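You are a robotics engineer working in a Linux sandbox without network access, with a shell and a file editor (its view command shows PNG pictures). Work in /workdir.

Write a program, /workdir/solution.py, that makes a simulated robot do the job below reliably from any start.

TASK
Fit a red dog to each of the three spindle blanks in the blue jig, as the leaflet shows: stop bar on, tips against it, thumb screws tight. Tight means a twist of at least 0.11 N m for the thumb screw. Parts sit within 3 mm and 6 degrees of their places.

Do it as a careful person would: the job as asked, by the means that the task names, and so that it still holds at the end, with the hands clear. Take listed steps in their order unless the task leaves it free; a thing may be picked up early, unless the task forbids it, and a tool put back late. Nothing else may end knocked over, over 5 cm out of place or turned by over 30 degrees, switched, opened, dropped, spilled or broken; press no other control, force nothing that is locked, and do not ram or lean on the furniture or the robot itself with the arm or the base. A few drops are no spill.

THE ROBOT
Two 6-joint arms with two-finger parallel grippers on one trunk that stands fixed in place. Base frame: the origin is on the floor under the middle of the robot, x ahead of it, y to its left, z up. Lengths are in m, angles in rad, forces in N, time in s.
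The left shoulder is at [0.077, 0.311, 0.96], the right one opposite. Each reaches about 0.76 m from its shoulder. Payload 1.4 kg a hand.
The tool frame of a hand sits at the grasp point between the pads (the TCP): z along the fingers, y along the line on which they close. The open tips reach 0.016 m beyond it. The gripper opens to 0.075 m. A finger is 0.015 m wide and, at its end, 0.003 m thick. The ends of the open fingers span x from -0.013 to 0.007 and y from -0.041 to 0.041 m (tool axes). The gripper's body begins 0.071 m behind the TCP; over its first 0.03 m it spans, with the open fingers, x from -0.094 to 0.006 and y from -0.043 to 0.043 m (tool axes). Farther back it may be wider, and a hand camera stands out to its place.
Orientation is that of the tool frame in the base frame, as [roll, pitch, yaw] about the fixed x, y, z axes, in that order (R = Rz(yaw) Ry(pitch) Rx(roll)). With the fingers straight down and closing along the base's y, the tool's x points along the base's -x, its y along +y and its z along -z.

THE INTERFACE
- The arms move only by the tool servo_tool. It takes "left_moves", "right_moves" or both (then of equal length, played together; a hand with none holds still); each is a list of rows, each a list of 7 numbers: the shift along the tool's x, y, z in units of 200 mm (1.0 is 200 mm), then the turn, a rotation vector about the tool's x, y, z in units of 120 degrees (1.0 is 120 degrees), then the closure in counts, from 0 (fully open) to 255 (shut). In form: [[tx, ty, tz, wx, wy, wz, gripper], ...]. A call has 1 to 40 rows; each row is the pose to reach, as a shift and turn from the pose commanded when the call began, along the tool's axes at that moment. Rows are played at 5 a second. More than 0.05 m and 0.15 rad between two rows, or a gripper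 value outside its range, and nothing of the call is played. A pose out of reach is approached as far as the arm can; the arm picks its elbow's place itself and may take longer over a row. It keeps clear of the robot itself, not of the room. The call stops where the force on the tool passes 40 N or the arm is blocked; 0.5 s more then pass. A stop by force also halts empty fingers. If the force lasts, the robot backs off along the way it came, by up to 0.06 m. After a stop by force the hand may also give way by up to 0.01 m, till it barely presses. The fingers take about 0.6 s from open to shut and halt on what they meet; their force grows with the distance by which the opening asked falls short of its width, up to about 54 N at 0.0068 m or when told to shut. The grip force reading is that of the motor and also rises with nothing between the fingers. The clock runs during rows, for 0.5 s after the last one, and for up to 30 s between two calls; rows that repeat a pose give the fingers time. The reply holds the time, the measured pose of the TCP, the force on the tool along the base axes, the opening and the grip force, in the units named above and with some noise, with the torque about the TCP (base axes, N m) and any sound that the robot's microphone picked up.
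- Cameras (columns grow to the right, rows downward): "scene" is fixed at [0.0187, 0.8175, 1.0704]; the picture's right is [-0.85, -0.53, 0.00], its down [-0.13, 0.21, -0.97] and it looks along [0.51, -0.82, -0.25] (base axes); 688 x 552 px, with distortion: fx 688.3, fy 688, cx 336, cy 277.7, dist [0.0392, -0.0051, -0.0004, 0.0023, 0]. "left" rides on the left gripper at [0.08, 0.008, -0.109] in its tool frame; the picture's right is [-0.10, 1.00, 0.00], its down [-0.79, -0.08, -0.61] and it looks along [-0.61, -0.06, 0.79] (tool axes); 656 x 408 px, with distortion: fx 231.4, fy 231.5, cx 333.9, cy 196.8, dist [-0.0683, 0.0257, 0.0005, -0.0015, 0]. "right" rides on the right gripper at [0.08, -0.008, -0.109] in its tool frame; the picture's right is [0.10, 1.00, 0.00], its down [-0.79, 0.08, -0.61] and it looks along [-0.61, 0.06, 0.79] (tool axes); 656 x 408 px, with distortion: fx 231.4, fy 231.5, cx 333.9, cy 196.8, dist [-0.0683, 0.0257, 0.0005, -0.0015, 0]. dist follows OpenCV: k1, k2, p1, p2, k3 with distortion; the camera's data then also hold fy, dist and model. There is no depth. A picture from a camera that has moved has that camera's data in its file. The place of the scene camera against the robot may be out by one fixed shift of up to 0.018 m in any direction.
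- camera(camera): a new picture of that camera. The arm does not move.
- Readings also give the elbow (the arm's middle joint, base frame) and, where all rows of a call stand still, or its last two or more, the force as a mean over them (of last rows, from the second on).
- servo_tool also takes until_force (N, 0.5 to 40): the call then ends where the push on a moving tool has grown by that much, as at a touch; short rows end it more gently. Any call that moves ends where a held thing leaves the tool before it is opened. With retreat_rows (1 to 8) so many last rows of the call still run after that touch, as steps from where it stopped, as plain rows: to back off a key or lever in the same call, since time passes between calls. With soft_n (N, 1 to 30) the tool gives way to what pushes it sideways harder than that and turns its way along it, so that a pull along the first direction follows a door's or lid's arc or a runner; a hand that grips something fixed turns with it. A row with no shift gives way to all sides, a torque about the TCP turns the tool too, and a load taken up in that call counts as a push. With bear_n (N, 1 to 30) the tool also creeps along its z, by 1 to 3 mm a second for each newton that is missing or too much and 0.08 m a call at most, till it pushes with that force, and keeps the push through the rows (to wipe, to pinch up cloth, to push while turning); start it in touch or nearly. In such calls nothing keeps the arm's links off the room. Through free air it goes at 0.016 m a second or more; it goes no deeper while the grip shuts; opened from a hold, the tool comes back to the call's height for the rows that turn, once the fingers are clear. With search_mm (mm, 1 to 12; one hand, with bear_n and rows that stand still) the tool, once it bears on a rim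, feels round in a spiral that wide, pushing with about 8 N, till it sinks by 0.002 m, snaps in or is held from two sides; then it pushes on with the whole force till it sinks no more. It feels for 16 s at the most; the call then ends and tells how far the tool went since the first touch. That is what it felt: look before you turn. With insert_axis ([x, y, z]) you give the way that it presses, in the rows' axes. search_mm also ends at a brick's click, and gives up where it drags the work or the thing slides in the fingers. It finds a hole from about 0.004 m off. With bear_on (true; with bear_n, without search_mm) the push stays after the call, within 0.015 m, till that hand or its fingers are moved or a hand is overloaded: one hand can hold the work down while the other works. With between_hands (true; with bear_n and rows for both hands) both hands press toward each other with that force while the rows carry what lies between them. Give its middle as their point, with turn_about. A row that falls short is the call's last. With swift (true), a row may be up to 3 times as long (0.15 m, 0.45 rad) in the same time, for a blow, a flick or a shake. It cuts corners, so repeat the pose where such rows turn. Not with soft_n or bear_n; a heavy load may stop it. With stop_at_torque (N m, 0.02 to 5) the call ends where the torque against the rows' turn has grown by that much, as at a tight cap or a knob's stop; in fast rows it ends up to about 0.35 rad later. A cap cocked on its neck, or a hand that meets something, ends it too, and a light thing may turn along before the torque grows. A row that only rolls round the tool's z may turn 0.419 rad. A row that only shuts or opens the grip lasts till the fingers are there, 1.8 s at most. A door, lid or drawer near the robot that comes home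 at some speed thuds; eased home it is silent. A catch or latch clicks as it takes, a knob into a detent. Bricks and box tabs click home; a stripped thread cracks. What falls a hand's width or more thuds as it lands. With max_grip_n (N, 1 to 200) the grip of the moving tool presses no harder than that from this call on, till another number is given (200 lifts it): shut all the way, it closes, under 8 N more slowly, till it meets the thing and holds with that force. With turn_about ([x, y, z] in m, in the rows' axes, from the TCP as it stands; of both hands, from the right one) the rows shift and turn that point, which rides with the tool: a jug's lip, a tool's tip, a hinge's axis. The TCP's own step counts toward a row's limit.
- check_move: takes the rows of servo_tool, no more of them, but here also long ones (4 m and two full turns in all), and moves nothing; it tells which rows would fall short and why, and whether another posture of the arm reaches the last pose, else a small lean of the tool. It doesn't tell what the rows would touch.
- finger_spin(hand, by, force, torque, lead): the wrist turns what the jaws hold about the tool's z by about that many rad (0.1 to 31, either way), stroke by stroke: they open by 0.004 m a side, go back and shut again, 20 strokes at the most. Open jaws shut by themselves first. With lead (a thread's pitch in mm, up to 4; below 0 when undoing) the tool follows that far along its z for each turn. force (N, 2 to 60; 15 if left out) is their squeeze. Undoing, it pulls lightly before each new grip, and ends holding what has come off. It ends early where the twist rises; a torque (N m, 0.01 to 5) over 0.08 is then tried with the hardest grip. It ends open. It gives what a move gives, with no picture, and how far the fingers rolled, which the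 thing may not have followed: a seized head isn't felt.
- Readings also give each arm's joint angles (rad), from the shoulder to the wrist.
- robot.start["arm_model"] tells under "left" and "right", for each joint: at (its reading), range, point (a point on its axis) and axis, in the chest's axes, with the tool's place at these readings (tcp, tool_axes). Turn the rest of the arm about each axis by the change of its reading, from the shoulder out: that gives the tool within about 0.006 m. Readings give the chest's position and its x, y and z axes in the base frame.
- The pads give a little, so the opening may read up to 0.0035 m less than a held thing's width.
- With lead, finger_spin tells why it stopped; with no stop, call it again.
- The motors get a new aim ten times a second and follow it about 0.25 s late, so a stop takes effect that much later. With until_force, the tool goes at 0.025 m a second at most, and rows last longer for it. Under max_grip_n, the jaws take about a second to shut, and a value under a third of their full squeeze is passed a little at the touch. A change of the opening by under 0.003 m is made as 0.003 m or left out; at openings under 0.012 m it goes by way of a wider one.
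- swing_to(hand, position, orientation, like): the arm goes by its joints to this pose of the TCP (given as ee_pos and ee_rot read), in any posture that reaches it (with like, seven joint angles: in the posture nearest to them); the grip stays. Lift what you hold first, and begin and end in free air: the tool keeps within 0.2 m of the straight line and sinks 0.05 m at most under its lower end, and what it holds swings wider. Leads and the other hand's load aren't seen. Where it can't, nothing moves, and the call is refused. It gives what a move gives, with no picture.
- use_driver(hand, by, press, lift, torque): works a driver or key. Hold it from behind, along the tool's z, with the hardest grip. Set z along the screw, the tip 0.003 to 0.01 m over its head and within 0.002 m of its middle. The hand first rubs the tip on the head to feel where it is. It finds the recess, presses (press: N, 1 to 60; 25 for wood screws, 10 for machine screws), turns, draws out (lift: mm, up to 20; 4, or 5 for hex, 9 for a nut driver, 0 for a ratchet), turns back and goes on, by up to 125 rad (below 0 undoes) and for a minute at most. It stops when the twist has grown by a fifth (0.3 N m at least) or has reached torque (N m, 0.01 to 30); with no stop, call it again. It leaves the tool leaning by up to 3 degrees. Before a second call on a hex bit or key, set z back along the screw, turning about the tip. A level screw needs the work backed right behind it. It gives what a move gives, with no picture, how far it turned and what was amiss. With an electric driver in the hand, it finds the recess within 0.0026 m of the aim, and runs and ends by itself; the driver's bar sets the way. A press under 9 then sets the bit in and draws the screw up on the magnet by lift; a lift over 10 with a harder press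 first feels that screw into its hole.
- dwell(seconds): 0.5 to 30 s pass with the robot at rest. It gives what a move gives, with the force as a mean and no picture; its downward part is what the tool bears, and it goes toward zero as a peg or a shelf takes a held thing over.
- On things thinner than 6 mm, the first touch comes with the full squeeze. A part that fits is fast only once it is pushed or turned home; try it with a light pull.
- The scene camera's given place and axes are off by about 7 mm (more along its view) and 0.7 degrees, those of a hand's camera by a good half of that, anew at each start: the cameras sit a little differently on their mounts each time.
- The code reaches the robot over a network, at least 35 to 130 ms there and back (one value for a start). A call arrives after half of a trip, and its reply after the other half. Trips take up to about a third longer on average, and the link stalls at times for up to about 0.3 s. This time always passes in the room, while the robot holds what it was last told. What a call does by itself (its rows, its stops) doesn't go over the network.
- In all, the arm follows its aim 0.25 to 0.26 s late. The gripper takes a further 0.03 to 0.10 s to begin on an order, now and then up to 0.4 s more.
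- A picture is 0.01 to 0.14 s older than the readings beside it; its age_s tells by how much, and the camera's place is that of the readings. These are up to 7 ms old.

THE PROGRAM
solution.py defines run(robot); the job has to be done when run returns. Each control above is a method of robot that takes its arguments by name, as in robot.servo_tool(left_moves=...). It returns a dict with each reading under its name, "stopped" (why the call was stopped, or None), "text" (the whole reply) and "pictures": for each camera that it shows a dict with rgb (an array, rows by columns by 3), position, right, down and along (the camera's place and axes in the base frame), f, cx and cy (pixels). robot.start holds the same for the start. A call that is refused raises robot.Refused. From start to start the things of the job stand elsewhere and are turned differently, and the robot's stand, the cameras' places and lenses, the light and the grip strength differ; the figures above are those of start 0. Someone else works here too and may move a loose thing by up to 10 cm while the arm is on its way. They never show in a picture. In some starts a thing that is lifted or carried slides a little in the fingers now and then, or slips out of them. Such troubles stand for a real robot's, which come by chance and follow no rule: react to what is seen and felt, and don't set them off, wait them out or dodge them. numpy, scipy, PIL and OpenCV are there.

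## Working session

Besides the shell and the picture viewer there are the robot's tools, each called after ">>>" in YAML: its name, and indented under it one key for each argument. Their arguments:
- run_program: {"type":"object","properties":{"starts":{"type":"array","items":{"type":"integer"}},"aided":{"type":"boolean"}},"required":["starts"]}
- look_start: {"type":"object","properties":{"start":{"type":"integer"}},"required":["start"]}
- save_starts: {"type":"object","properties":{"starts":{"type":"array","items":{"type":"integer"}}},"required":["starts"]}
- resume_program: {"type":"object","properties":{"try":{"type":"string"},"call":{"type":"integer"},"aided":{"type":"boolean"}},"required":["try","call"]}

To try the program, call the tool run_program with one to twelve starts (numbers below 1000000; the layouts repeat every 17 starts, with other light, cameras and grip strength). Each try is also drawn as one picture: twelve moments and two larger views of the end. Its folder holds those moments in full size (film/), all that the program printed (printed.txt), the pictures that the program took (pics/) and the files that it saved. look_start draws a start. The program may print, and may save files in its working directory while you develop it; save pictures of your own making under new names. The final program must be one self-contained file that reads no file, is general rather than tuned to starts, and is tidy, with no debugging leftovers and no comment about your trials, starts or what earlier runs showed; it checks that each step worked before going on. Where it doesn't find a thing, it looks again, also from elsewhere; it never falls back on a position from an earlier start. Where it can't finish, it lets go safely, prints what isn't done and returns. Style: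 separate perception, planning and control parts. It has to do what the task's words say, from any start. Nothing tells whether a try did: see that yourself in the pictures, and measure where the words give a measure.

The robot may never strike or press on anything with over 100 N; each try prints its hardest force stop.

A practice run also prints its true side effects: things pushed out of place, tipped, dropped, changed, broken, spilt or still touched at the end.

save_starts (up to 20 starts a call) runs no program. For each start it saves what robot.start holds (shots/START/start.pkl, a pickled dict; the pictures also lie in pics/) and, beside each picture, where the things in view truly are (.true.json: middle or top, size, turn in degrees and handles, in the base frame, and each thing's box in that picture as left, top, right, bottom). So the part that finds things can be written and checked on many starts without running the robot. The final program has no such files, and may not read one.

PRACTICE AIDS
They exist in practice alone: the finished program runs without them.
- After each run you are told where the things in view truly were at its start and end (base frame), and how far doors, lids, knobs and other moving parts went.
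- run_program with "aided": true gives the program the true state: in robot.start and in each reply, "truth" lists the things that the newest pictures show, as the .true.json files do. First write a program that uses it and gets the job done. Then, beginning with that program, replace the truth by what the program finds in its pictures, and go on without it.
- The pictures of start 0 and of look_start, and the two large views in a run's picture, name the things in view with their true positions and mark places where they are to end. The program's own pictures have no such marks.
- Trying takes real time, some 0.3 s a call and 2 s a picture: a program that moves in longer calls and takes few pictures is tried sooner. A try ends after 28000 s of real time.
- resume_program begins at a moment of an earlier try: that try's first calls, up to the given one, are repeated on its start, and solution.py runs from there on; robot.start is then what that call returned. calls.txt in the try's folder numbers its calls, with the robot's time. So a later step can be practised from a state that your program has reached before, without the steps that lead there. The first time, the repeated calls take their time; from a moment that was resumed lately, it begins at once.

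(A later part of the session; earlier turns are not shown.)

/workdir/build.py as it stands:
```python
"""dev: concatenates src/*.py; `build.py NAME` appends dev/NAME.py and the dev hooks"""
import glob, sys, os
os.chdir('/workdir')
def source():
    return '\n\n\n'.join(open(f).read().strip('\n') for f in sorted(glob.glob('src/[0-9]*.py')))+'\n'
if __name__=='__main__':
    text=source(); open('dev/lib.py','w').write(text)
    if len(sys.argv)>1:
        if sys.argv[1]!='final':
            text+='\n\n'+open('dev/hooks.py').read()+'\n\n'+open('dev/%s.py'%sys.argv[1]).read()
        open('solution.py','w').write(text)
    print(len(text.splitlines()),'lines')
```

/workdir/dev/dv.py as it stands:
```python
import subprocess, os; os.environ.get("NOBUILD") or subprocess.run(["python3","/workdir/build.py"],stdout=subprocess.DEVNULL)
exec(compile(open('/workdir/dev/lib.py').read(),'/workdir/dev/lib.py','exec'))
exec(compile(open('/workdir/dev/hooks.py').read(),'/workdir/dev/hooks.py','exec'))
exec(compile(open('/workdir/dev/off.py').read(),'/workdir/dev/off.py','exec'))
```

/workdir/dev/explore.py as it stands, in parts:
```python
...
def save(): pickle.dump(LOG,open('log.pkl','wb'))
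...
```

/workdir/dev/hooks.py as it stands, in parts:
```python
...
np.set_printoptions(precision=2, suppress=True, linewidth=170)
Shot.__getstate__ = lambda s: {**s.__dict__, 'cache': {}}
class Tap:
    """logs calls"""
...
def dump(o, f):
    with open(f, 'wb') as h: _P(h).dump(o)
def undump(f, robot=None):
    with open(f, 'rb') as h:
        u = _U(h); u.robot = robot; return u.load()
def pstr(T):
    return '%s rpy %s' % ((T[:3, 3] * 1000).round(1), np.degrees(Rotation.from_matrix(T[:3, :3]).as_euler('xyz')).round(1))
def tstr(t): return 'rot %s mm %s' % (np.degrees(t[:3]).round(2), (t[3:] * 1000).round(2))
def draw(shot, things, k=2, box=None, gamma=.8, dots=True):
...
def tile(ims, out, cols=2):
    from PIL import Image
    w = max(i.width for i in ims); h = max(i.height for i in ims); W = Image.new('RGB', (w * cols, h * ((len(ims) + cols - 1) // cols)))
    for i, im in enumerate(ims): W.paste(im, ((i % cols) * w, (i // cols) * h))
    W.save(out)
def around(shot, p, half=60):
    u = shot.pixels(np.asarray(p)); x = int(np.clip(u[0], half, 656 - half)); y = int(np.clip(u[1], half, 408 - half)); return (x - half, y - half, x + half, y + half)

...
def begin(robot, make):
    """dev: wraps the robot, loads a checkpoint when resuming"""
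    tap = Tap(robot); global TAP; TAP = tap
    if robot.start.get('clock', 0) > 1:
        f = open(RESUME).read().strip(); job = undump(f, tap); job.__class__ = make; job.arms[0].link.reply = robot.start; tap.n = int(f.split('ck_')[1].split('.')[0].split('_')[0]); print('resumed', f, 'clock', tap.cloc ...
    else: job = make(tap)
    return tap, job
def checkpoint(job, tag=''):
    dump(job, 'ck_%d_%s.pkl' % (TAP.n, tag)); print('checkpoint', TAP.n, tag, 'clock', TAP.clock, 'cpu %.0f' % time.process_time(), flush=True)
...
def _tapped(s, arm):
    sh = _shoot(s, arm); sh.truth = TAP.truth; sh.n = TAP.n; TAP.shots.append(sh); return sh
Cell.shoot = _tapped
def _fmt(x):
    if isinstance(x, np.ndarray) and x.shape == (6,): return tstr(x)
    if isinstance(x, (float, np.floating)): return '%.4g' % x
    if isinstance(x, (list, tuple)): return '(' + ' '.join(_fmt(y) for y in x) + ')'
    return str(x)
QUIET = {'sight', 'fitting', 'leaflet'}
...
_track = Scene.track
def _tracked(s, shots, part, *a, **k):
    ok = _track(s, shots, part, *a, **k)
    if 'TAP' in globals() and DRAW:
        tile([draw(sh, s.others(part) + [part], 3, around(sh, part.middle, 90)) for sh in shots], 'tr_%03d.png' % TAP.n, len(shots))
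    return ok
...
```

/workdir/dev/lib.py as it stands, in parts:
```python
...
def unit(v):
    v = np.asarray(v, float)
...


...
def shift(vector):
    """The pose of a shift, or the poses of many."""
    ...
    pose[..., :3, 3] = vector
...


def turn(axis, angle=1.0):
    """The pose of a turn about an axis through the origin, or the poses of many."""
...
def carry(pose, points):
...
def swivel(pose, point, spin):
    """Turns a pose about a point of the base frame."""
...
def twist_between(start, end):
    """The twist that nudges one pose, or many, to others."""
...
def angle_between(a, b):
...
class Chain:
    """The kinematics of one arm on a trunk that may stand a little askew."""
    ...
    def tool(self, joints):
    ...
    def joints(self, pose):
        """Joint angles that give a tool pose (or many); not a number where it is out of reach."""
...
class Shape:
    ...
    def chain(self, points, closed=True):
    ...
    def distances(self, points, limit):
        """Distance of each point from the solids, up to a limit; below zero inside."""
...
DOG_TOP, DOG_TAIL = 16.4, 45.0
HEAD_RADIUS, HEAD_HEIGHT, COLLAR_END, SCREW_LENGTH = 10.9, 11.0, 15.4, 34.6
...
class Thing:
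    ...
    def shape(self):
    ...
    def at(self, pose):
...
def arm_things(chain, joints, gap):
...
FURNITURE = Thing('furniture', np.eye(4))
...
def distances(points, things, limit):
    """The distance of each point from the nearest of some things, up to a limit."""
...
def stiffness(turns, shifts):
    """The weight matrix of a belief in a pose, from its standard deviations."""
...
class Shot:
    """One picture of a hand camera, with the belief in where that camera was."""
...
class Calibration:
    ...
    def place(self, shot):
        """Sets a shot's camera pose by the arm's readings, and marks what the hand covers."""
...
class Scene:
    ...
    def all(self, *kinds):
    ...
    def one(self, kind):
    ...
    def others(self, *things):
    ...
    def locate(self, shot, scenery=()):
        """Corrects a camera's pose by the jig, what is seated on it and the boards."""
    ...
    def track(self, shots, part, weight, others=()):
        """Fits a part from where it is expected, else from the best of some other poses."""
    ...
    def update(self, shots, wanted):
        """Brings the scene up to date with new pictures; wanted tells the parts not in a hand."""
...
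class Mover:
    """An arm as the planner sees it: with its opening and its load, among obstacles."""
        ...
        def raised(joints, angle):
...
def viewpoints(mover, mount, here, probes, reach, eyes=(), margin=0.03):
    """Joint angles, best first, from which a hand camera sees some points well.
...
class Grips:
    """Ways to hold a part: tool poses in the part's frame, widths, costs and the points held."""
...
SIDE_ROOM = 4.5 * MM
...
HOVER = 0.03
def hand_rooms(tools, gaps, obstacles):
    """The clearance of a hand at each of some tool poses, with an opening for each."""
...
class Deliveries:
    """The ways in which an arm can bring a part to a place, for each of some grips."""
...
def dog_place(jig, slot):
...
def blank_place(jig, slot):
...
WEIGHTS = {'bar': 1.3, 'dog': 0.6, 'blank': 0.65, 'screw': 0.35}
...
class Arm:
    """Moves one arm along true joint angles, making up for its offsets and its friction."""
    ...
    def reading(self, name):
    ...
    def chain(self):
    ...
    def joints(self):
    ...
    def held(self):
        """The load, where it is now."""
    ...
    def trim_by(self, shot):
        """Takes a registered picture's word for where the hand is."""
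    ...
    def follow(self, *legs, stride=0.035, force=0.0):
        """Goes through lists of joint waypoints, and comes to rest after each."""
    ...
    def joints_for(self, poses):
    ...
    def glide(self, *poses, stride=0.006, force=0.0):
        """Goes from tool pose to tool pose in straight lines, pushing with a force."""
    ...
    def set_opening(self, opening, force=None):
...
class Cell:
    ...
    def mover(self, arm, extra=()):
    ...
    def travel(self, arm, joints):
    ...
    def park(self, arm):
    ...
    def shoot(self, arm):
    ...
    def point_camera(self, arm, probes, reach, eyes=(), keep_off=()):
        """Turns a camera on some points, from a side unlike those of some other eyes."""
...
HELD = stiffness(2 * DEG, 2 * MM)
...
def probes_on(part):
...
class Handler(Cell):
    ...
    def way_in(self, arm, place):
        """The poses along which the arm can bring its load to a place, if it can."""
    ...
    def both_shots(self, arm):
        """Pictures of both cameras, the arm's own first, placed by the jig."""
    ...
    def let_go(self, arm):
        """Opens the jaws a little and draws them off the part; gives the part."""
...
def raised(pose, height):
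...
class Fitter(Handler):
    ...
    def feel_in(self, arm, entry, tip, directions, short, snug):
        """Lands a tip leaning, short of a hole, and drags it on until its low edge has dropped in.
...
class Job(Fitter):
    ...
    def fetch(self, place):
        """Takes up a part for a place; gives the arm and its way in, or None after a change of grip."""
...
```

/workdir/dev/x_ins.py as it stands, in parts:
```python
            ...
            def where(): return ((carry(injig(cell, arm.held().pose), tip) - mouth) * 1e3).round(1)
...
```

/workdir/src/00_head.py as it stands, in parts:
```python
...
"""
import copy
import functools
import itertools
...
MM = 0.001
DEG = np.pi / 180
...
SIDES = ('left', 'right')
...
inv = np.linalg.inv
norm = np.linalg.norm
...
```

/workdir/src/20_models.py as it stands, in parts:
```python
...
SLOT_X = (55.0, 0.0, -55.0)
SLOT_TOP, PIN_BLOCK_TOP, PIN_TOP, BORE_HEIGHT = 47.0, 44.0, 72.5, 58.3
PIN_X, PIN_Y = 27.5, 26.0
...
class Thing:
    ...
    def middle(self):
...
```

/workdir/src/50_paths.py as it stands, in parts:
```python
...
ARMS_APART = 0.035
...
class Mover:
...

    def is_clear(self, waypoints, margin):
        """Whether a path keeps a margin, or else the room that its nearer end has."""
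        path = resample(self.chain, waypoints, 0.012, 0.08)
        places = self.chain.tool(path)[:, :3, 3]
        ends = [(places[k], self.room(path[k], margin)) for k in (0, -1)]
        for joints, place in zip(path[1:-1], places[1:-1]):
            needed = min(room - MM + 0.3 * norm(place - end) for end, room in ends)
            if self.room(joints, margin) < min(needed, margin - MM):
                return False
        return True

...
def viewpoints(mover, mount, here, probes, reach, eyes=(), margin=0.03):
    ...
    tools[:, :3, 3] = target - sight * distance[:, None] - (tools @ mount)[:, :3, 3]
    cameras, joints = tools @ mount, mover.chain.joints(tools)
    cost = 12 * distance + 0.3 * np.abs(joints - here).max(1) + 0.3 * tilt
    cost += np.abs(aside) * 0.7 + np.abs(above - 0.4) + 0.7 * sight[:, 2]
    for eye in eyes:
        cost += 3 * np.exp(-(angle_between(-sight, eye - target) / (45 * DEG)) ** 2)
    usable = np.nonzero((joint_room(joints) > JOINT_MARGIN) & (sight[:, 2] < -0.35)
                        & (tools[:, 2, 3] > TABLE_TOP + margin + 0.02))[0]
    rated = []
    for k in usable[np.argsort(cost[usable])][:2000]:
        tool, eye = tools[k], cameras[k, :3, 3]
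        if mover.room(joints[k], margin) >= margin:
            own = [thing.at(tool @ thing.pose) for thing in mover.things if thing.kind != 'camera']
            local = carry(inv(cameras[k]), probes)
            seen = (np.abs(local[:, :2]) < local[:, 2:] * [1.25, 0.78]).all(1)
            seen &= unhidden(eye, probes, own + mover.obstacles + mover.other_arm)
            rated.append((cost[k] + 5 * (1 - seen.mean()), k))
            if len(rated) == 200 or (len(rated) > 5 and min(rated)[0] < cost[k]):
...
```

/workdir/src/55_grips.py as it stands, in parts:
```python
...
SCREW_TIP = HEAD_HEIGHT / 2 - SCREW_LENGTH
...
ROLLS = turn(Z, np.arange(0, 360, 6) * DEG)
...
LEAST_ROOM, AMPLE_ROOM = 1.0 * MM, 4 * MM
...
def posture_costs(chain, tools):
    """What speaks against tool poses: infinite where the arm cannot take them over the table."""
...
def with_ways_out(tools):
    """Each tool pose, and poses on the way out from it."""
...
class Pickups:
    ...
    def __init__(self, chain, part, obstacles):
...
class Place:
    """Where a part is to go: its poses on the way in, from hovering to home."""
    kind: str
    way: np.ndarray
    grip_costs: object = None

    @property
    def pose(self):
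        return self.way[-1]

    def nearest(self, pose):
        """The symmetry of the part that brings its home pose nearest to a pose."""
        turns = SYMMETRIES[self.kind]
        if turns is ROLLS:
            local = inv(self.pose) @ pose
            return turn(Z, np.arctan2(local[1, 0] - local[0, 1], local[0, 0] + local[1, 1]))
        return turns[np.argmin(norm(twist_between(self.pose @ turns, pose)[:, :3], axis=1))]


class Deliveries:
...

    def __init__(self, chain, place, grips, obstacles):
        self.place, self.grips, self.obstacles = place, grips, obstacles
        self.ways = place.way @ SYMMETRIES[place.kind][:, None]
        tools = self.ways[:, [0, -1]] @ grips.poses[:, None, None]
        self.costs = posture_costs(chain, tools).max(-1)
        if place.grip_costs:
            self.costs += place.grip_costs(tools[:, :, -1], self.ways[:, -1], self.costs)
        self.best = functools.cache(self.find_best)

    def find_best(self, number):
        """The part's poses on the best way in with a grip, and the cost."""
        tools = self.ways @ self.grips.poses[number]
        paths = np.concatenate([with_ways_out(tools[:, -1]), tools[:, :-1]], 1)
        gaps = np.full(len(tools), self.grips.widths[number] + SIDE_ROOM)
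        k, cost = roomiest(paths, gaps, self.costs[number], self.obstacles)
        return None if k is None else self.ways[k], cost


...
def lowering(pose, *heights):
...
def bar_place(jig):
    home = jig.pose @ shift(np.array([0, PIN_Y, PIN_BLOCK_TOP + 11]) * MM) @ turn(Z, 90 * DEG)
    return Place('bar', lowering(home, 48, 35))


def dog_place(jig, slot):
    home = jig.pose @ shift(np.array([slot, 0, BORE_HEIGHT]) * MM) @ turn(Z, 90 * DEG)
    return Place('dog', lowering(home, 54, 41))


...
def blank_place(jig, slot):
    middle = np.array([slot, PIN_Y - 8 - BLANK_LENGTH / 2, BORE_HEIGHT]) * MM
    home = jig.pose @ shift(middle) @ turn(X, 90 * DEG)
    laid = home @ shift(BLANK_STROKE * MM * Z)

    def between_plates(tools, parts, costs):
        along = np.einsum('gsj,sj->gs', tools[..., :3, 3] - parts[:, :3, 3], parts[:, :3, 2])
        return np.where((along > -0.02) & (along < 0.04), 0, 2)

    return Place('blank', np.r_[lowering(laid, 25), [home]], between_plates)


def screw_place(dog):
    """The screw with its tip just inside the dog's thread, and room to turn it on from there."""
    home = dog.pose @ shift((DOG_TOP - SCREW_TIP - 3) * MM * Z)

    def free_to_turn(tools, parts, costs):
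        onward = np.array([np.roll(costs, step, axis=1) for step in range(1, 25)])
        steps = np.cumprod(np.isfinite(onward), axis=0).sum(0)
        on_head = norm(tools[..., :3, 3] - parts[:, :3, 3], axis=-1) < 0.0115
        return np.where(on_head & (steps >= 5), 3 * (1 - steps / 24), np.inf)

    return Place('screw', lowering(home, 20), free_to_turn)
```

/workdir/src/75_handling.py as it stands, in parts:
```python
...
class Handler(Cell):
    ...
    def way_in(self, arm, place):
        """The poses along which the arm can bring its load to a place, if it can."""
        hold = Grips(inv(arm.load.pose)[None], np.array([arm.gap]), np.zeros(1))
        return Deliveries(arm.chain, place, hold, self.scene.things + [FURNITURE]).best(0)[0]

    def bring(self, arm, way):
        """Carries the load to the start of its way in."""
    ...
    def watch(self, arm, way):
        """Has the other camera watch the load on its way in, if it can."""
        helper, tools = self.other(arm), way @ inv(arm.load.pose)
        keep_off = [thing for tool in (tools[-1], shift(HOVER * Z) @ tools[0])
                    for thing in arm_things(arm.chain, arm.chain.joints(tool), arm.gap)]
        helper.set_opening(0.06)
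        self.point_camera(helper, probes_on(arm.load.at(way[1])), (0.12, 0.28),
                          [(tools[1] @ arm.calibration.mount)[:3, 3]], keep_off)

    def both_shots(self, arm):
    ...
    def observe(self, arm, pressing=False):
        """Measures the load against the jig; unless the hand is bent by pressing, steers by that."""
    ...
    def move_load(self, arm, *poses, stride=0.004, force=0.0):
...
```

View /tmp/a.png

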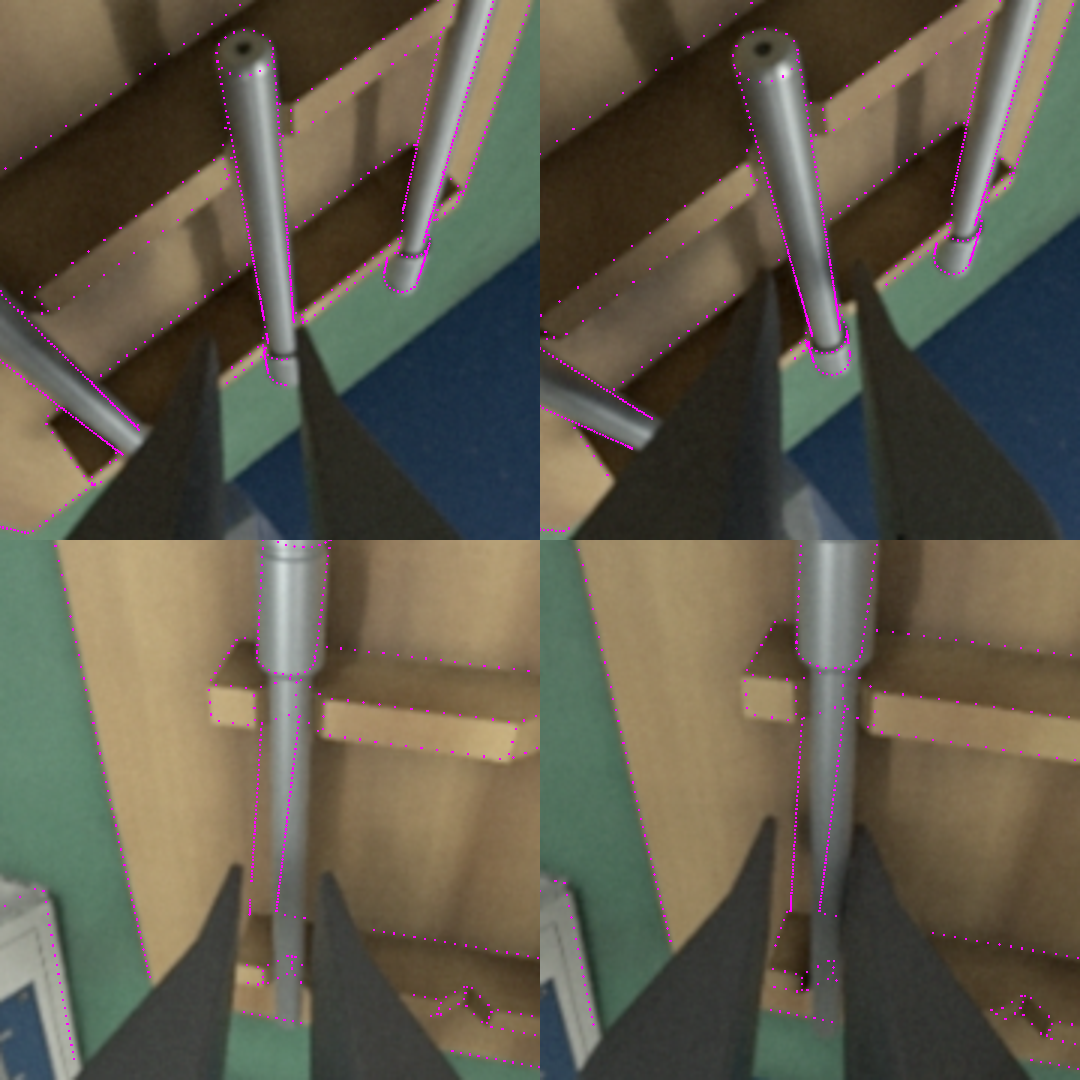

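```bash
cd /workdir; df -h . | tail -1; ls runs/026_start5/pics | head -8; python3 - <<'E'
s=open('dev/hooks.py').read()
s=s.replace("""Shot.__getstate__ = lambda s: {**s.__dict__, 'cache': {}}
""","""def _getstate(s):
    d = {**s.__dict__, 'cache': {}}
    if 'pic' in d: d['rgb'] = None; d['covered'] = np.packbits(d['covered'])
    return d
PICS = {}
def _setstate(s, d):
    s.__dict__.update(d)
    if d['rgb'] is None:
        import glob
        folder, k = s.pic
        if folder not in PICS: PICS[folder] = sorted((f for f in glob.glob(folder + '/pics/*.png') if not os.path.basename(f).startswith('000')), key=lambda f: int(os.path.basename(f).split('_')[0]))
        s.rgb = cv2.imread(PICS[folder][k])[..., ::-1].copy(); s.covered = np.unpackbits(s.covered).reshape(s.rgb.shape[:2]) > 0
Shot.__getstate__ = _getstate; Shot.__setstate__ = _setstate
""")
s=s.replace("sh.n = TAP.n; TAP.shots.append(sh); return sh","sh.n = TAP.n; sh.pic = (os.getcwd(), len(TAP.shots)); TAP.shots.append(None); return sh")
s=s.replace("""def _tracked(s, shots, part, *a, **k):
""","""def _tracked(s, shots, part, *a, **k):
    if 'TAP' in globals(): dump((s, shots, part, a, k), 'tr_%03d.pkl' % TAP.n)
""")
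s=s.replace("""        tile([draw(sh, s.others(part) + [part], 3, around(sh, part.middle, 90)) for sh in shots], 'tr_%03d.png' % TAP.n, len(shots))""",
"""        tile([draw(sh, s.others(part) + [part], 3, around(sh, part.middle, 90)) for sh in shots], 'tr_%03d.jpg' % TAP.n, len(shots))""")
s+='''
def _dumping(cls, name):
    f = getattr(cls, name)
    def g(s, *a, **k):
        if 'TAP' in globals(): dump((s, a, k), '%s_%03d_%d.pkl' % (name, TAP.n, next(_COUNT)))
        return f(s, *a, **k)
    setattr(cls, name, g)
_COUNT = itertools.count()
for _n in DUMPED if 'DUMPED' in globals() else ('adopt',): _dumping(Scene, _n)
'''
s=s.replace("if isinstance(x, np.ndarray) and x.shape == (6,): return tstr(x)","if isinstance(x, np.ndarray) and x.shape == (6,) and np.abs(x[3:]).max() < 0.2: return tstr(x)")
open('dev/hooks.py','w').write(s)
E
cat > dev/t1.py <<'E'
exec(open('/workdir/dev/dv.py').read())
job=undump('runs/026_start5/ck_259_fail.pkl'); arm=job.arms[1]; helper=job.arms[0]; jig=job.scene.one('jig')
way=job.way_in(arm,blank_place(jig,0)); tools=way@inv(arm.load.pose)
keep_off = [thing for tool in (tools[-1], shift(HOVER * Z) @ tools[0]) for thing in arm_things(arm.chain, arm.chain.joints(tool), arm.gap)]
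print([arm.chain.joints(t) for t in (tools[-1], shift(HOVER * Z) @ tools[0])])
V=viewpoints(job.mover(helper,keep_off),helper.calibration.mount,helper.joints,probes_on(arm.load.at(way[1])),(.12,.28),[(tools[1] @ arm.calibration.mount)[:3, 3]]); print(V)
job=undump('runs/026_start0/ck_147_fail.pkl'); arm=job.arms[0]; place=dog_place(job.scene.one('jig'),0)
hold = Grips(inv(arm.load.pose)[None], np.array([arm.gap]), np.zeros(1)); D=Deliveries(arm.chain, place, hold, job.scene.things + [FURNITURE]); print(D.costs, pstr(hold.poses[0]))
for w in D.ways:
    t=w[-1]@hold.poses[0]; print(arm.chain.joints(t),[(o.kind,round(1e3*r,1)) for o in job.scene.things for r in hand_rooms(t[None],np.array([arm.gap+SIDE_ROOM]),[o]) if r<.005])
E
python3 dev/t1.py
```

```text
/dev/vda        252G  2.8G   79G   4% /
000_left.json
000_left.png
000_right.json
000_right.png
000_scene.json
000_scene.png
007_left.json
007_left.png
[array([ 0.73,  1.05,  1.11,  0.35,  1.6 , -0.92]), array([ 0.69,  0.89,  1.19,  0.43,  1.57, -0.95])]
[]
[[ inf 0.85]] [ 0.1 -0.6  6.3] rpy [179.7  13.9 -88.6]
[ 0.41  1.3   0.51  1.59  1.45 -2.7 ] [('jig', np.float64(1.0)), ('bar', np.float64(3.5))]
[0.41 1.08 0.95 0.94 1.67 0.45] [('jig', np.float64(1.0)), ('bar', np.float64(4.0))]
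```

```bash
cd /workdir; python3 - <<'E'
s=open('src/50_paths.py').read()
s=s.replace("""    def is_clear(self""","""    def rough_rooms(self, tools, limit):
        \"\"\"An upper bound of the room at many tool poses, by a few points of the hand.\"\"\"
        few = self.points[ConvexHull(self.points).vertices[::4]]
        points = (few @ np.swapaxes(tools[:, :3, :3], 1, 2) + tools[:, None, :3, 3]).reshape(-1, 3)
        rooms = np.minimum(distances(points, self.obstacles, limit),
                           distances(points, self.other_arm, limit + 2 * ARMS_APART) - ARMS_APART)
        return rooms.reshape(len(tools), -1).min(1)

    def is_clear(self""")
s=s.replace("""    rated = []
    for k in usable[np.argsort(cost[usable])][:2000]:""","""    usable, rated = usable[mover.rough_rooms(tools[usable], margin) >= margin], []
    for k in usable[np.argsort(cost[usable])][:1000]:""")
open('src/50_paths.py','w').write(s)
s=open('src/55_grips.py').read()
s=s.replace('''    """Where a part is to go: its poses on the way in, from hovering to home."""
    kind: str
    way: np.ndarray
    grip_costs: object = None

    @property
    def pose(self):
        return self.way[-1]
''','''    """Where a part is to go: its poses on the way in, from hovering to home.

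    The part may be let go as much as drop above its home.
    """
    kind: str
    way: np.ndarray
    grip_costs: object = None
    drop: float = 0.0

    @property
    def pose(self):
        return self.way[-1]
''')
s=s.replace("""        tools = self.ways @ self.grips.poses[number]
        paths = np.concatenate([with_ways_out(tools[:, -1]), tools[:, :-1]], 1)""","""        tools = self.ways @ self.grips.poses[number]
        paths = np.concatenate([with_ways_out(shift(self.drop * Z) @ tools[:, -1]), tools[:, :-1]], 1)""")
s=s.replace("""    def __init__(self, chain, place, grips, obstacles):
        self.place, self.grips, self.obstacles = place, grips, obstacles
""","""    def __init__(self, chain, place, grips, obstacles, leeway=0.0):
        self.place, self.grips, self.obstacles = place, grips, obstacles
        self.drop = leeway * place.drop
""")
s=s.replace("return Place('dog', lowering(home, 54, 41))","return Place('dog', lowering(home, 54, 41), drop=12 * MM)")
s=s.replace("return Place('bar', lowering(home, 48, 35))","return Place('bar', lowering(home, 48, 35), drop=8 * MM)")
open('src/55_grips.py','w').write(s)
s=open('src/75_handling.py').read()
s=s.replace("hold, self.scene.things + [FURNITURE]).best(0)[0]","hold, self.scene.things + [FURNITURE], 1.0).best(0)[0]")
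open('src/75_handling.py','w').write(s)
s=open('dev/hooks.py').read()
s+='''
_follow = Arm.follow
def _followed(s, *legs, **k):
    q0 = s.joints
    _follow(s, *legs, **k)
    if 'TAP' in globals():
        end = np.array(legs[-1][-1]); prev = np.array(legs[-2][-1]) if len(legs) > 1 else np.array(legs[-1][-2]) if len(legs[-1]) > 1 and k.get('stride', 1) > .02 else q0
        with open('moves.txt', 'a') as f: print(TAP.n, int(s.side == 'right'), k.get('stride', .035), norm(k.get('force', 0)), WEIGHTS[s.load.kind] if s.load else 0, *end, *(s.joints - end), *(end - prev), *s.senses, *twist_between(s.chain.tool(end), s.pose)[3:], file=f)
Arm.follow = _followed
'''
open('dev/hooks.py','w').write(s)
E
time python3 dev/t1.py
```

```text
[array([ 0.73,  1.05,  1.11,  0.35,  1.6 , -0.92]), array([ 0.69,  0.89,  1.19,  0.43,  1.57, -0.95])]
[]
[[ inf 0.85]] [ 0.1 -0.6  6.3] rpy [179.7  13.9 -88.6]
[ 0.41  1.3   0.51  1.59  1.45 -2.7 ] [('jig', np.float64(1.0)), ('bar', np.float64(3.5))]
[0.41 1.08 0.95 0.94 1.67 0.45] [('jig', np.float64(1.0)), ('bar', np.float64(4.0))]
real	0m1.268s
user	0m1.500s
sys	0m0.100s
```

```bash
cd /workdir; cat > dev/t1.py <<'E'
exec(open('/workdir/dev/dv.py').read())
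job=undump('runs/026_start5/ck_259_fail.pkl'); arm=job.arms[1]; helper=job.arms[0]; jig=job.scene.one('jig')
way=job.way_in(arm,blank_place(jig,0)); tools=way@inv(arm.load.pose)
keep_off = [thing for tool in (tools[-1], shift(HOVER * Z) @ tools[0]) for thing in arm_things(arm.chain, arm.chain.joints(tool), arm.gap)]
rr=Mover.rough_rooms
def f(s,t,l):
    r=rr(s,t,l); print(len(r),np.histogram(r*1e3,[-100,-20,0,10,20,29,29.999,31])); return r
Mover.rough_rooms=f
ro=Mover.room; R=[]
def g(s,j,l): R.append(ro(s,j,l)); return R[-1]
Mover.room=g
V=viewpoints(job.mover(helper,keep_off),helper.calibration.mount,helper.joints,probes_on(arm.load.at(way[1])),(.12,.28),[(tools[1] @ arm.calibration.mount)[:3, 3]]); print(V,np.histogram(np.array(R)*1e3,[-100,-20,0,10,20,29,29.999,31]))
print([(t.kind,pstr(t.pose)) for t in job.scene.things], job.unseen)
E
time python3 dev/t1.py
```

```text
4850 (array([4477,  323,   29,   16,    5,    0,    0]), array([-100.,  -20.,    0.,   10.,   20.,   29.,   30.,   31.]))
[] (array([0, 0, 0, 0, 0, 0, 0]), array([-100.,  -20.,    0.,   10.,   20.,   29.,   30.,   31.]))
[('jig', '[551.8 119.6 740. ] rpy [ 0.   0.  -2.2]'), ('dog board', '[530.1 347.8 740. ] rpy [  0.    0.  -86.1]'), ('blank board', '[ 542.  -182.2  740. ] rpy [  0.    0.  -87.8]'), ('leaflet', '[702.9  91.7 740. ] rpy [ 0.   0.  -5.7]'), ('blank', '[ 492.4 -178.   771.6] rpy [-179.5   88.8   92.4]'), ('screw', '[508.  195.7 751.7] rpy [-2.4 89.  42. ]'), ('screw', '[343.7 446.  751.2] rpy [ 16.2  83.8 -96.4]'), ('screw', '[413.1 367.3 752.3] rpy [-176.5   80.8   -1.9]'), ('bar', '[552.5 145.5 795.2] rpy [-0.1 -1.2 88. ]'), ('dog', '[606.8 117.6 799.3] rpy [ 0.1 -1.1 88.2]'), ('dog', '[551.9 119.7 799.2] rpy [ 0.2 -0.6 88.8]'), ('dog', '[496.9 121.5 799.1] rpy [  0.3   0.1 -92.2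]'), ('blank', '[605.4  66.2 797.8] rpy [88.9 72.3 -3.3]')] []
real	0m1.002s
user	0m1.320s
sys	0m0.044s
```

```bash
cd /workdir; python3 - <<'E'
s=open('src/20_models.py').read()
s=s.replace("SLOT_TOP, PIN_BLOCK_TOP, PIN_TOP, BORE_HEIGHT = 47.0, 44.0, 72.5, 58.3","SLOT_TOP, PIN_BLOCK_TOP, PIN_TOP, BORE_HEIGHT, BLANK_HEIGHT = 47.0, 44.0, 72.5, 59.1, 58.2")
open('src/20_models.py','w').write(s)
s=open('src/55_grips.py').read()
s=s.replace("BLANK_LENGTH / 2, BORE_HEIGHT]) * MM","BLANK_LENGTH / 2, BLANK_HEIGHT]) * MM")
open('src/55_grips.py','w').write(s)
s=open('src/75_handling.py').read()
s=s.replace("""        self.point_camera(helper, probes_on(arm.load.at(way[1])), (0.12, 0.28),
                          [(tools[1] @ arm.calibration.mount)[:3, 3]], keep_off)
""","""        with contextlib.suppress(Setback):
            self.point_camera(helper, probes_on(arm.load.at(way[1])), (0.12, 0.36),
                              [(tools[1] @ arm.calibration.mount)[:3, 3]], keep_off)
""")
open('src/75_handling.py','w').write(s)
s=open('src/00_head.py').read().replace("import copy\n","import contextlib\nimport copy\n"); open('src/00_head.py','w').write(s)
E
cat > dev/x_scr.py <<'E'
def run(robot):
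    tap, job = begin(robot, Job); QUIET.add('locate')
    try:
        jig = job.scene.one('jig'); dog = max(job.scene.all('dog'), key=lambda d: d.middle[0])
        place = screw_place(dog)
        for _ in range(4):
            fetched = job.fetch(place)
            if fetched: break
            checkpoint(job, 'aside')
        arm, way = fetched
        job.bring(arm, way); job.watch(arm, way); checkpoint(job, 'held'); print(arm.side, arm.joints, pstr(arm.load.pose))
        entry = raised(way[-1], 3); inward = unit((arm.chain.base - entry)[:3, 3] * [1, 1, 0])
        job.feel_in(arm, entry, SCREW_TIP * MM * Z, [inward] * 4, 1.5 * MM, 1.2 * MM)
        job.move_load(arm, raised(entry, -3), stride=0.003, force=-2.5 * Z)
        print('upright', tstr(twist_between(entry, job.observe(arm, True))), arm.reading('force')); checkpoint(job, 'in')
    except Exception: traceback.print_exc(file=sys.stdout); checkpoint(job, 'fail')
E
echo /workdir/runs/026_start5/ck_240_blank.pkl > dev/resume.txt; python3 build.py x_scr
```

```text
2420 lines
```

>>> resume_program:
  try: "026_start5"
  call: 240

```text
start 5: the program ran to its end; ended at 711 s after 79 calls; force stops 0; side effects: carrier screw is still touched; picture: runs/027_start5/film.png
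truly, at the start (base frame, m): stop bar middle [0.603, 0.409, 0.761], turned 136.0 degrees; carrier dog middle [0.504, 0.426, 0.784], turned -84.0 degrees; spindle blank middle [0.491, -0.168, 0.77], turned 168.0 degrees; carrier dog middle [0.51, 0.366, 0.784], turned -84.0 degrees; spindle blank middle [0.541, -0.165, 0.77], turned 94.0 degrees; carrier dog middle [0.516, 0.306, 0.784], turned -84.0 degrees; spindle blank middle [0.591, -0.161, 0.77], turned 21.0 degrees; thumb screw middle [0.324, 0.468, 0.751], turned 157.0 degrees; thumb screw middle [0.403, 0.38, 0.753], turned -124.0 degrees; thumb screw middle [0.485, 0.204, 0.751], turned -44.0 degrees; dog board middle [0.51, 0.366, 0.763], turned -84.0 degrees; blank board middle [0.541, -0.165, 0.755], turned -86.0 degrees
truly, at the end (base frame, m): stop bar middle [0.54, 0.164, 0.795], turned 90.0 degrees; carrier dog middle [0.595, 0.138, 0.785], turned -90.0 degrees; spindle blank middle [0.492, -0.168, 0.77], turned 175.0 degrees; carrier dog middle [0.485, 0.138, 0.785], turned -89.0 degrees; spindle blank middle [0.595, 0.086, 0.798], turned 180.0 degrees; carrier dog middle [0.54, 0.138, 0.785], turned -88.0 degrees; spindle blank middle [0.591, -0.161, 0.77], turned 14.0 degrees; thumb screw middle [0.324, 0.468, 0.751], turned 157.0 degrees; thumb screw middle [0.596, 0.139, 0.826], turned -126.0 degrees; thumb screw middle [0.239, 0.005, 0.748], turned -149.0 degrees; dog fitting leaflet middle [0.784, 0.111, 0.873], turned -94.0 degrees; dog board middle [0.51, 0.366, 0.763], turned -84.0 degrees; blank board middle [0.541, -0.165, 0.755], turned -86.0 degrees
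resumed /workdir/runs/026_start5/ck_240_blank.pkl clock 566.2
#248 plan left 1.206 False [11.1  0.  -0.7] rpy [180. -84. 180.] [-0.08  0.59  2.05  0.27  1.75 -0.19]
#251 track screw ((0.78 147) (0.5 108)) rot [-0.1  -0.56  0.45] mm [-0.21 -0.48  0.08]
#253 track screw ((0.85 143) (0.73 135)) rot [0.   1.02 0.64] mm [ 0.23 -0.2   0.24]
#255 gap 0.0206 0.0218
#257 hold ((0.94 88) (0.94 87) (0.81 94) (0.94 87)) rot [0.03 1.24 0.27] mm [-1.22 -0.1   1.78]
checkpoint 262 aside clock 616.1 cpu 11
#269 plan left 1.231 False [-10.7   0.    3. ] rpy [180.  84. 180.] [0.12 1.06 1.17 0.92 1.5  0.92]
#272 track screw ((0.8 187) (0.6 183)) rot [-0.12  0.21 -1.07] mm [-0.52 -0.32  0.13]
#274 track screw ((0.78 178) (0.68 182)) rot [-0.22  0.32 -1.17] mm [ 0.   -0.34  0.25]
#276 gap 0.0206 0.0218
#278 hold ((0.56 124) (0.62 124) (0.57 134) (0.61 122)) rot [-0.04  2.39  0.58] mm [-2.43 -0.08 -0.68]
checkpoint 283 aside clock 659.2 cpu 23
#290 plan left 1.008 True [-5.8  0.   3.9] rpy [180.  60. 180.] [0.4  0.77 1.78 0.71 1.41 1.14]
#293 track screw ((0.83 203) (0.82 203)) rot [-0.27  0.12  0.32] mm [-0.42  0.06 -0.51]
#295 track screw ((0.74 205) (0.76 203)) rot [ 0.02 -0.22  0.38] mm [ 0.5   0.61 -1.23]
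#297 gap 0.0206 0.0218
#299 hold ((0.83 127) (0.86 127) (0.83 125) (0.87 133)) rot [-0.26 -1.82  0.42] mm [-3.1   0.31  4.19]
checkpoint 301 held clock 690.6 cpu 28
left [0.54 1.02 1.   0.66 2.49 0.99] [-2.7  0.3 11.2] rpy [-179.5  -58.2  180. ]
#304 track screw ((0.85 175)) rot [-0.67  0.94 -0.1 ] mm [-2.26 -2.14 -0.29]
#308 track screw ((0.84 165) (0.77 160) (0.76 169) (0.74 167) (0.68 151)) rot [-0.4  -0.01 -0.05] mm [-0.98 -0.77  0.14]
#308 tip miss [-1.02 -3.81 -0.02] [0.54 0.94 1.28 0.32 2.54 0.97]
#312 track screw ((0.86 168)) rot [-0.98  1.03 -0.15] mm [-0.27 -0.24 -0.4 ]
#316 track screw ((0.82 139) (0.72 129) (0.69 137) (0.85 140) (0.65 131)) rot [ 1.5  -1.51  0.25] mm [0.46 0.16 0.43]
#316 tip miss [ 0.18  0.85 -5.03] [0.54 0.95 1.3  0.29 2.55 0.97]
#319 track screw ((0.75 133) (0.72 144) (0.68 158) (0.68 154) (0.76 132)) rot [ 0.62 -0.66  0.03] mm [ 3.2   2.14 -0.05]
upright rot [ 0.45 -0.69  0.27] mm [ 3.01  2.09 -7.15] [-0.9  1.   0.4]
checkpoint 319 in clock 710.4 cpu 33
```

```bash
cd /workdir; cat > dev/mont.py <<'E'
import sys
from PIL import Image
d=sys.argv[1]; a=[Image.open('/workdir/runs/%s/tr_%03d.jpg'%(d,int(n))) for n in sys.argv[2:]]
cells=[x.crop((i,0,i+540,540)) for x in a for i in range(0,x.width,540)]
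cols=2 if len(cells)<5 else 3 if len(cells)<7 else 4; k=min(540,1400//cols)
W=Image.new('RGB',(k*cols,k*((len(cells)+cols-1)//cols)))
for i,x in enumerate(cells): W.paste(x.resize((k,k)),(i%cols*k,i//cols*k))
W.save('/tmp/a.png')
E
python3 dev/mont.py 027_start5 274 295 304 319
```

```text
(no output)
```

View /tmp/a.png

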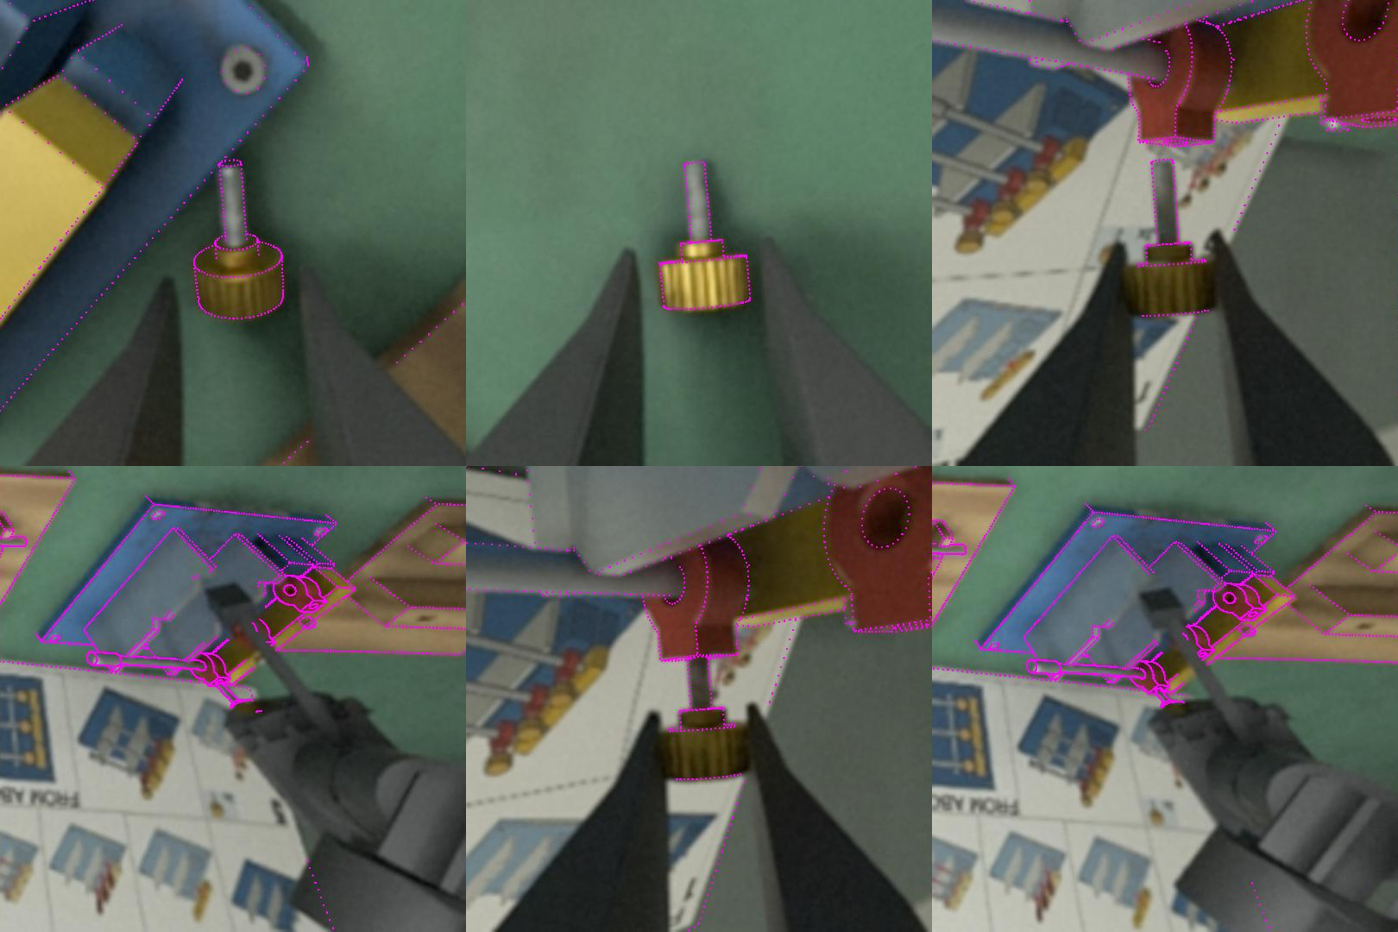

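```bash
cd /workdir; python3 - <<'E'
s=open('src/55_grips.py').read()
old=s[s.index("def screw_place("):]
s=s.replace(old,'''SCREW_START, SCREW_END = 7.0, 12.4


def screw_pose(dog, depth):
    """The pose of a screw whose tip is some mm below the top of a dog."""
    return dog.pose @ shift((DOG_TOP - SCREW_TIP - depth) * MM * Z)


def screw_place(dog):
    def on_head(tools, parts, costs):
        return np.where(norm(tools[..., :3, 3] - parts[:, :3, 3], axis=-1) < 0.0115, 0, np.inf)

    return Place('screw', lowering(screw_pose(dog, SCREW_START), 24), on_head)


TURNING_GAP = 2 * (HEAD_RADIUS * MM + SIDE_ROOM)
LONGEST_STROKE = 24


def plan_strokes(chain, dog, obstacles):
    """Tool poses, in the screw's frame, of the best clockwise stroke on its head, and their merit."""
    best, most = None, 0.0
    ends = np.array([screw_pose(dog, depth) for depth in (SCREW_START - 2, SCREW_END + 2)])
    for tilt in np.arange(-48, 49, 8) * DEG:
        grips = ROLLS[::-1] @ turn(Y, np.pi + tilt) @ shift(np.array([0, 0, -8]) * MM)
        tools = ends[:, None] @ grips
        costs = posture_costs(chain, tools).max(0)
        free = costs < 1.0
        if free.any():
            free[free] = hand_rooms(tools[1, free], np.full(free.sum(), TURNING_GAP), obstacles) > AMPLE_ROOM
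        for first in np.nonzero(free)[0]:
            run = (first + np.arange(LONGEST_STROKE + 1)) % len(grips)
            run = run[np.cumprod(free[run]) > 0]
            merit = (len(run) - 1) * (1 - 0.5 * costs[run].mean()) * (1 - 0.3 * abs(tilt))
            if merit > most:
                best, most = grips[run], merit
    return best, most
''')
open('src/55_grips.py','w').write(s)
E
cat > dev/t1.py <<'E'
exec(open('/workdir/dev/dv.py').read())
job=undump('runs/027_start5/ck_319_in.pkl'); jig=job.scene.one('jig')
for jx,jy in ((.51,.16),(.555,.16),(.555,.05),(.555,-.02),(.555,-.07),(.51,0)):
    G=shift([jx,jy,.74])@inv(jig.pose); obs=[t.at(G@t.pose) for t in job.scene.things if t.seated or t.kind in('jig','leaflet')]; dogs=sorted([t for t in obs if t.kind=='dog'],key=lambda d:-d.middle[0])
    out=[]
    for d in dogs:
        for side in SIDES:
            ch=Chain(side); g,m=plan_strokes(ch,d,obs+[FURNITURE])
            out.append('%s %s'%(side[0],'-' if g is None else '%d/%d'%((len(g)-1)*6,np.degrees(np.arccos(-g[0,2,2])))))
        obs.append(Thing('screw',screw_pose(d,12.4))); out.append('|')
    print(jx,jy,*out)
E
time python3 dev/t1.py
```

```text
0.51 0.16 l 138/31 r - | l 144/8 r 54/48 | l 144/0 r 96/48 |
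0.555 0.16 l 114/48 r - | l 144/23 r - | l 144/8 r 66/47 |
0.555 0.05 l 96/48 r 42/48 | l 120/40 r 90/48 | l 144/24 r 126/48 |
0.555 -0.02 l 60/48 r 90/48 | l 102/48 r 120/48 | l 132/40 r 144/32 |
0.555 -0.07 l - r 102/48 | l 78/48 r 132/40 | l 114/48 r 144/16 |
0.51 0 l 108/48 r 108/48 | l 132/40 r 126/32 | l 144/15 r 144/15 |
real	0m3.253s
user	0m4.532s
sys	0m0.204s
```

```bash
cd /workdir; cat > dev/x_scr2.py <<'E'
def run(robot):
    tap, job = begin(robot, Job); QUIET.add('locate'); QUIET.add('track')
    try:
        jig = job.scene.one('jig'); dog = max(job.scene.all('dog'), key=lambda d: d.middle[0]); arm = job.arms[0]
        def depth(p): return ((carry(inv(dog.pose) @ p, SCREW_TIP * MM * Z) - DOG_TOP * MM * Z) * 1e3).round(1), np.degrees(angle_between(p[:3, 2], dog.pose[:3, 2])).round(1)
        p = arm.held().pose; axis = dog.pose[:3, 3]
        arm.set_opening(0, 10)
        job.move_load(arm, *[swivel(p, axis, -a * DEG * Z) for a in (15, 30, 45)], stride=.01, force=-2.5 * Z)
        print('turned', depth(job.observe(arm, True)), arm.reading('moment'), arm.reading('force'))
        screw = job.let_go(arm); screw.pose = screw_pose(dog, 7)
        job.scene.track(job.both_shots(arm), screw, HELD); print('free', depth(screw.pose))
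        grips, merit = plan_strokes(arm.chain, dog, job.scene.others(screw) + [FURNITURE]); print(len(grips), merit)
        d = -depth(screw.pose)[0][2]
        job.park(job.arms[1]); arm.set_opening(TURNING_GAP)
        job.travel(arm, arm.joints_for(raised(screw_pose(dog, d) @ grips[0], 25)))
        sh = job.shoot(arm); job.scene.locate(sh); arm.trim_by(sh)
        arm.glide(screw_pose(dog, d) @ grips[0]); checkpoint(job, 'ready')
        for k in range(26):
            path = arm.joints_for(screw_pose(dog, d) @ grips)
            arm.set_opening(0, 8); g = arm.gap, float(arm.reading('grip_force')); m0 = arm.reading('moment')
            arm.follow(path[1:], force=-1.5 * Z); m = arm.reading('moment'); F = arm.reading('force')
            arm.set_opening(TURNING_GAP); m1 = arm.reading('moment')
            arm.follow(path[::-1][1:])
            sh = job.shoot(arm); job.scene.locate(sh); arm.trim_by(sh); screw.pose = screw_pose(dog, d)
            job.scene.track([sh], screw, stiffness(1 * DEG, np.array([.4, .4, 2]) * MM)); d = -depth(screw.pose)[0][2]
            print(k, 'grip', g, 'Mz', m0[2], m[2], m1[2], 'F', F, depth(screw.pose))
        checkpoint(job, 'end')
    except Exception: traceback.print_exc(file=sys.stdout); checkpoint(job, 'fail')
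E
echo /workdir/runs/027_start5/ck_319_in.pkl > dev/resume.txt; python3 build.py x_scr2
```

```text
2458 lines
```

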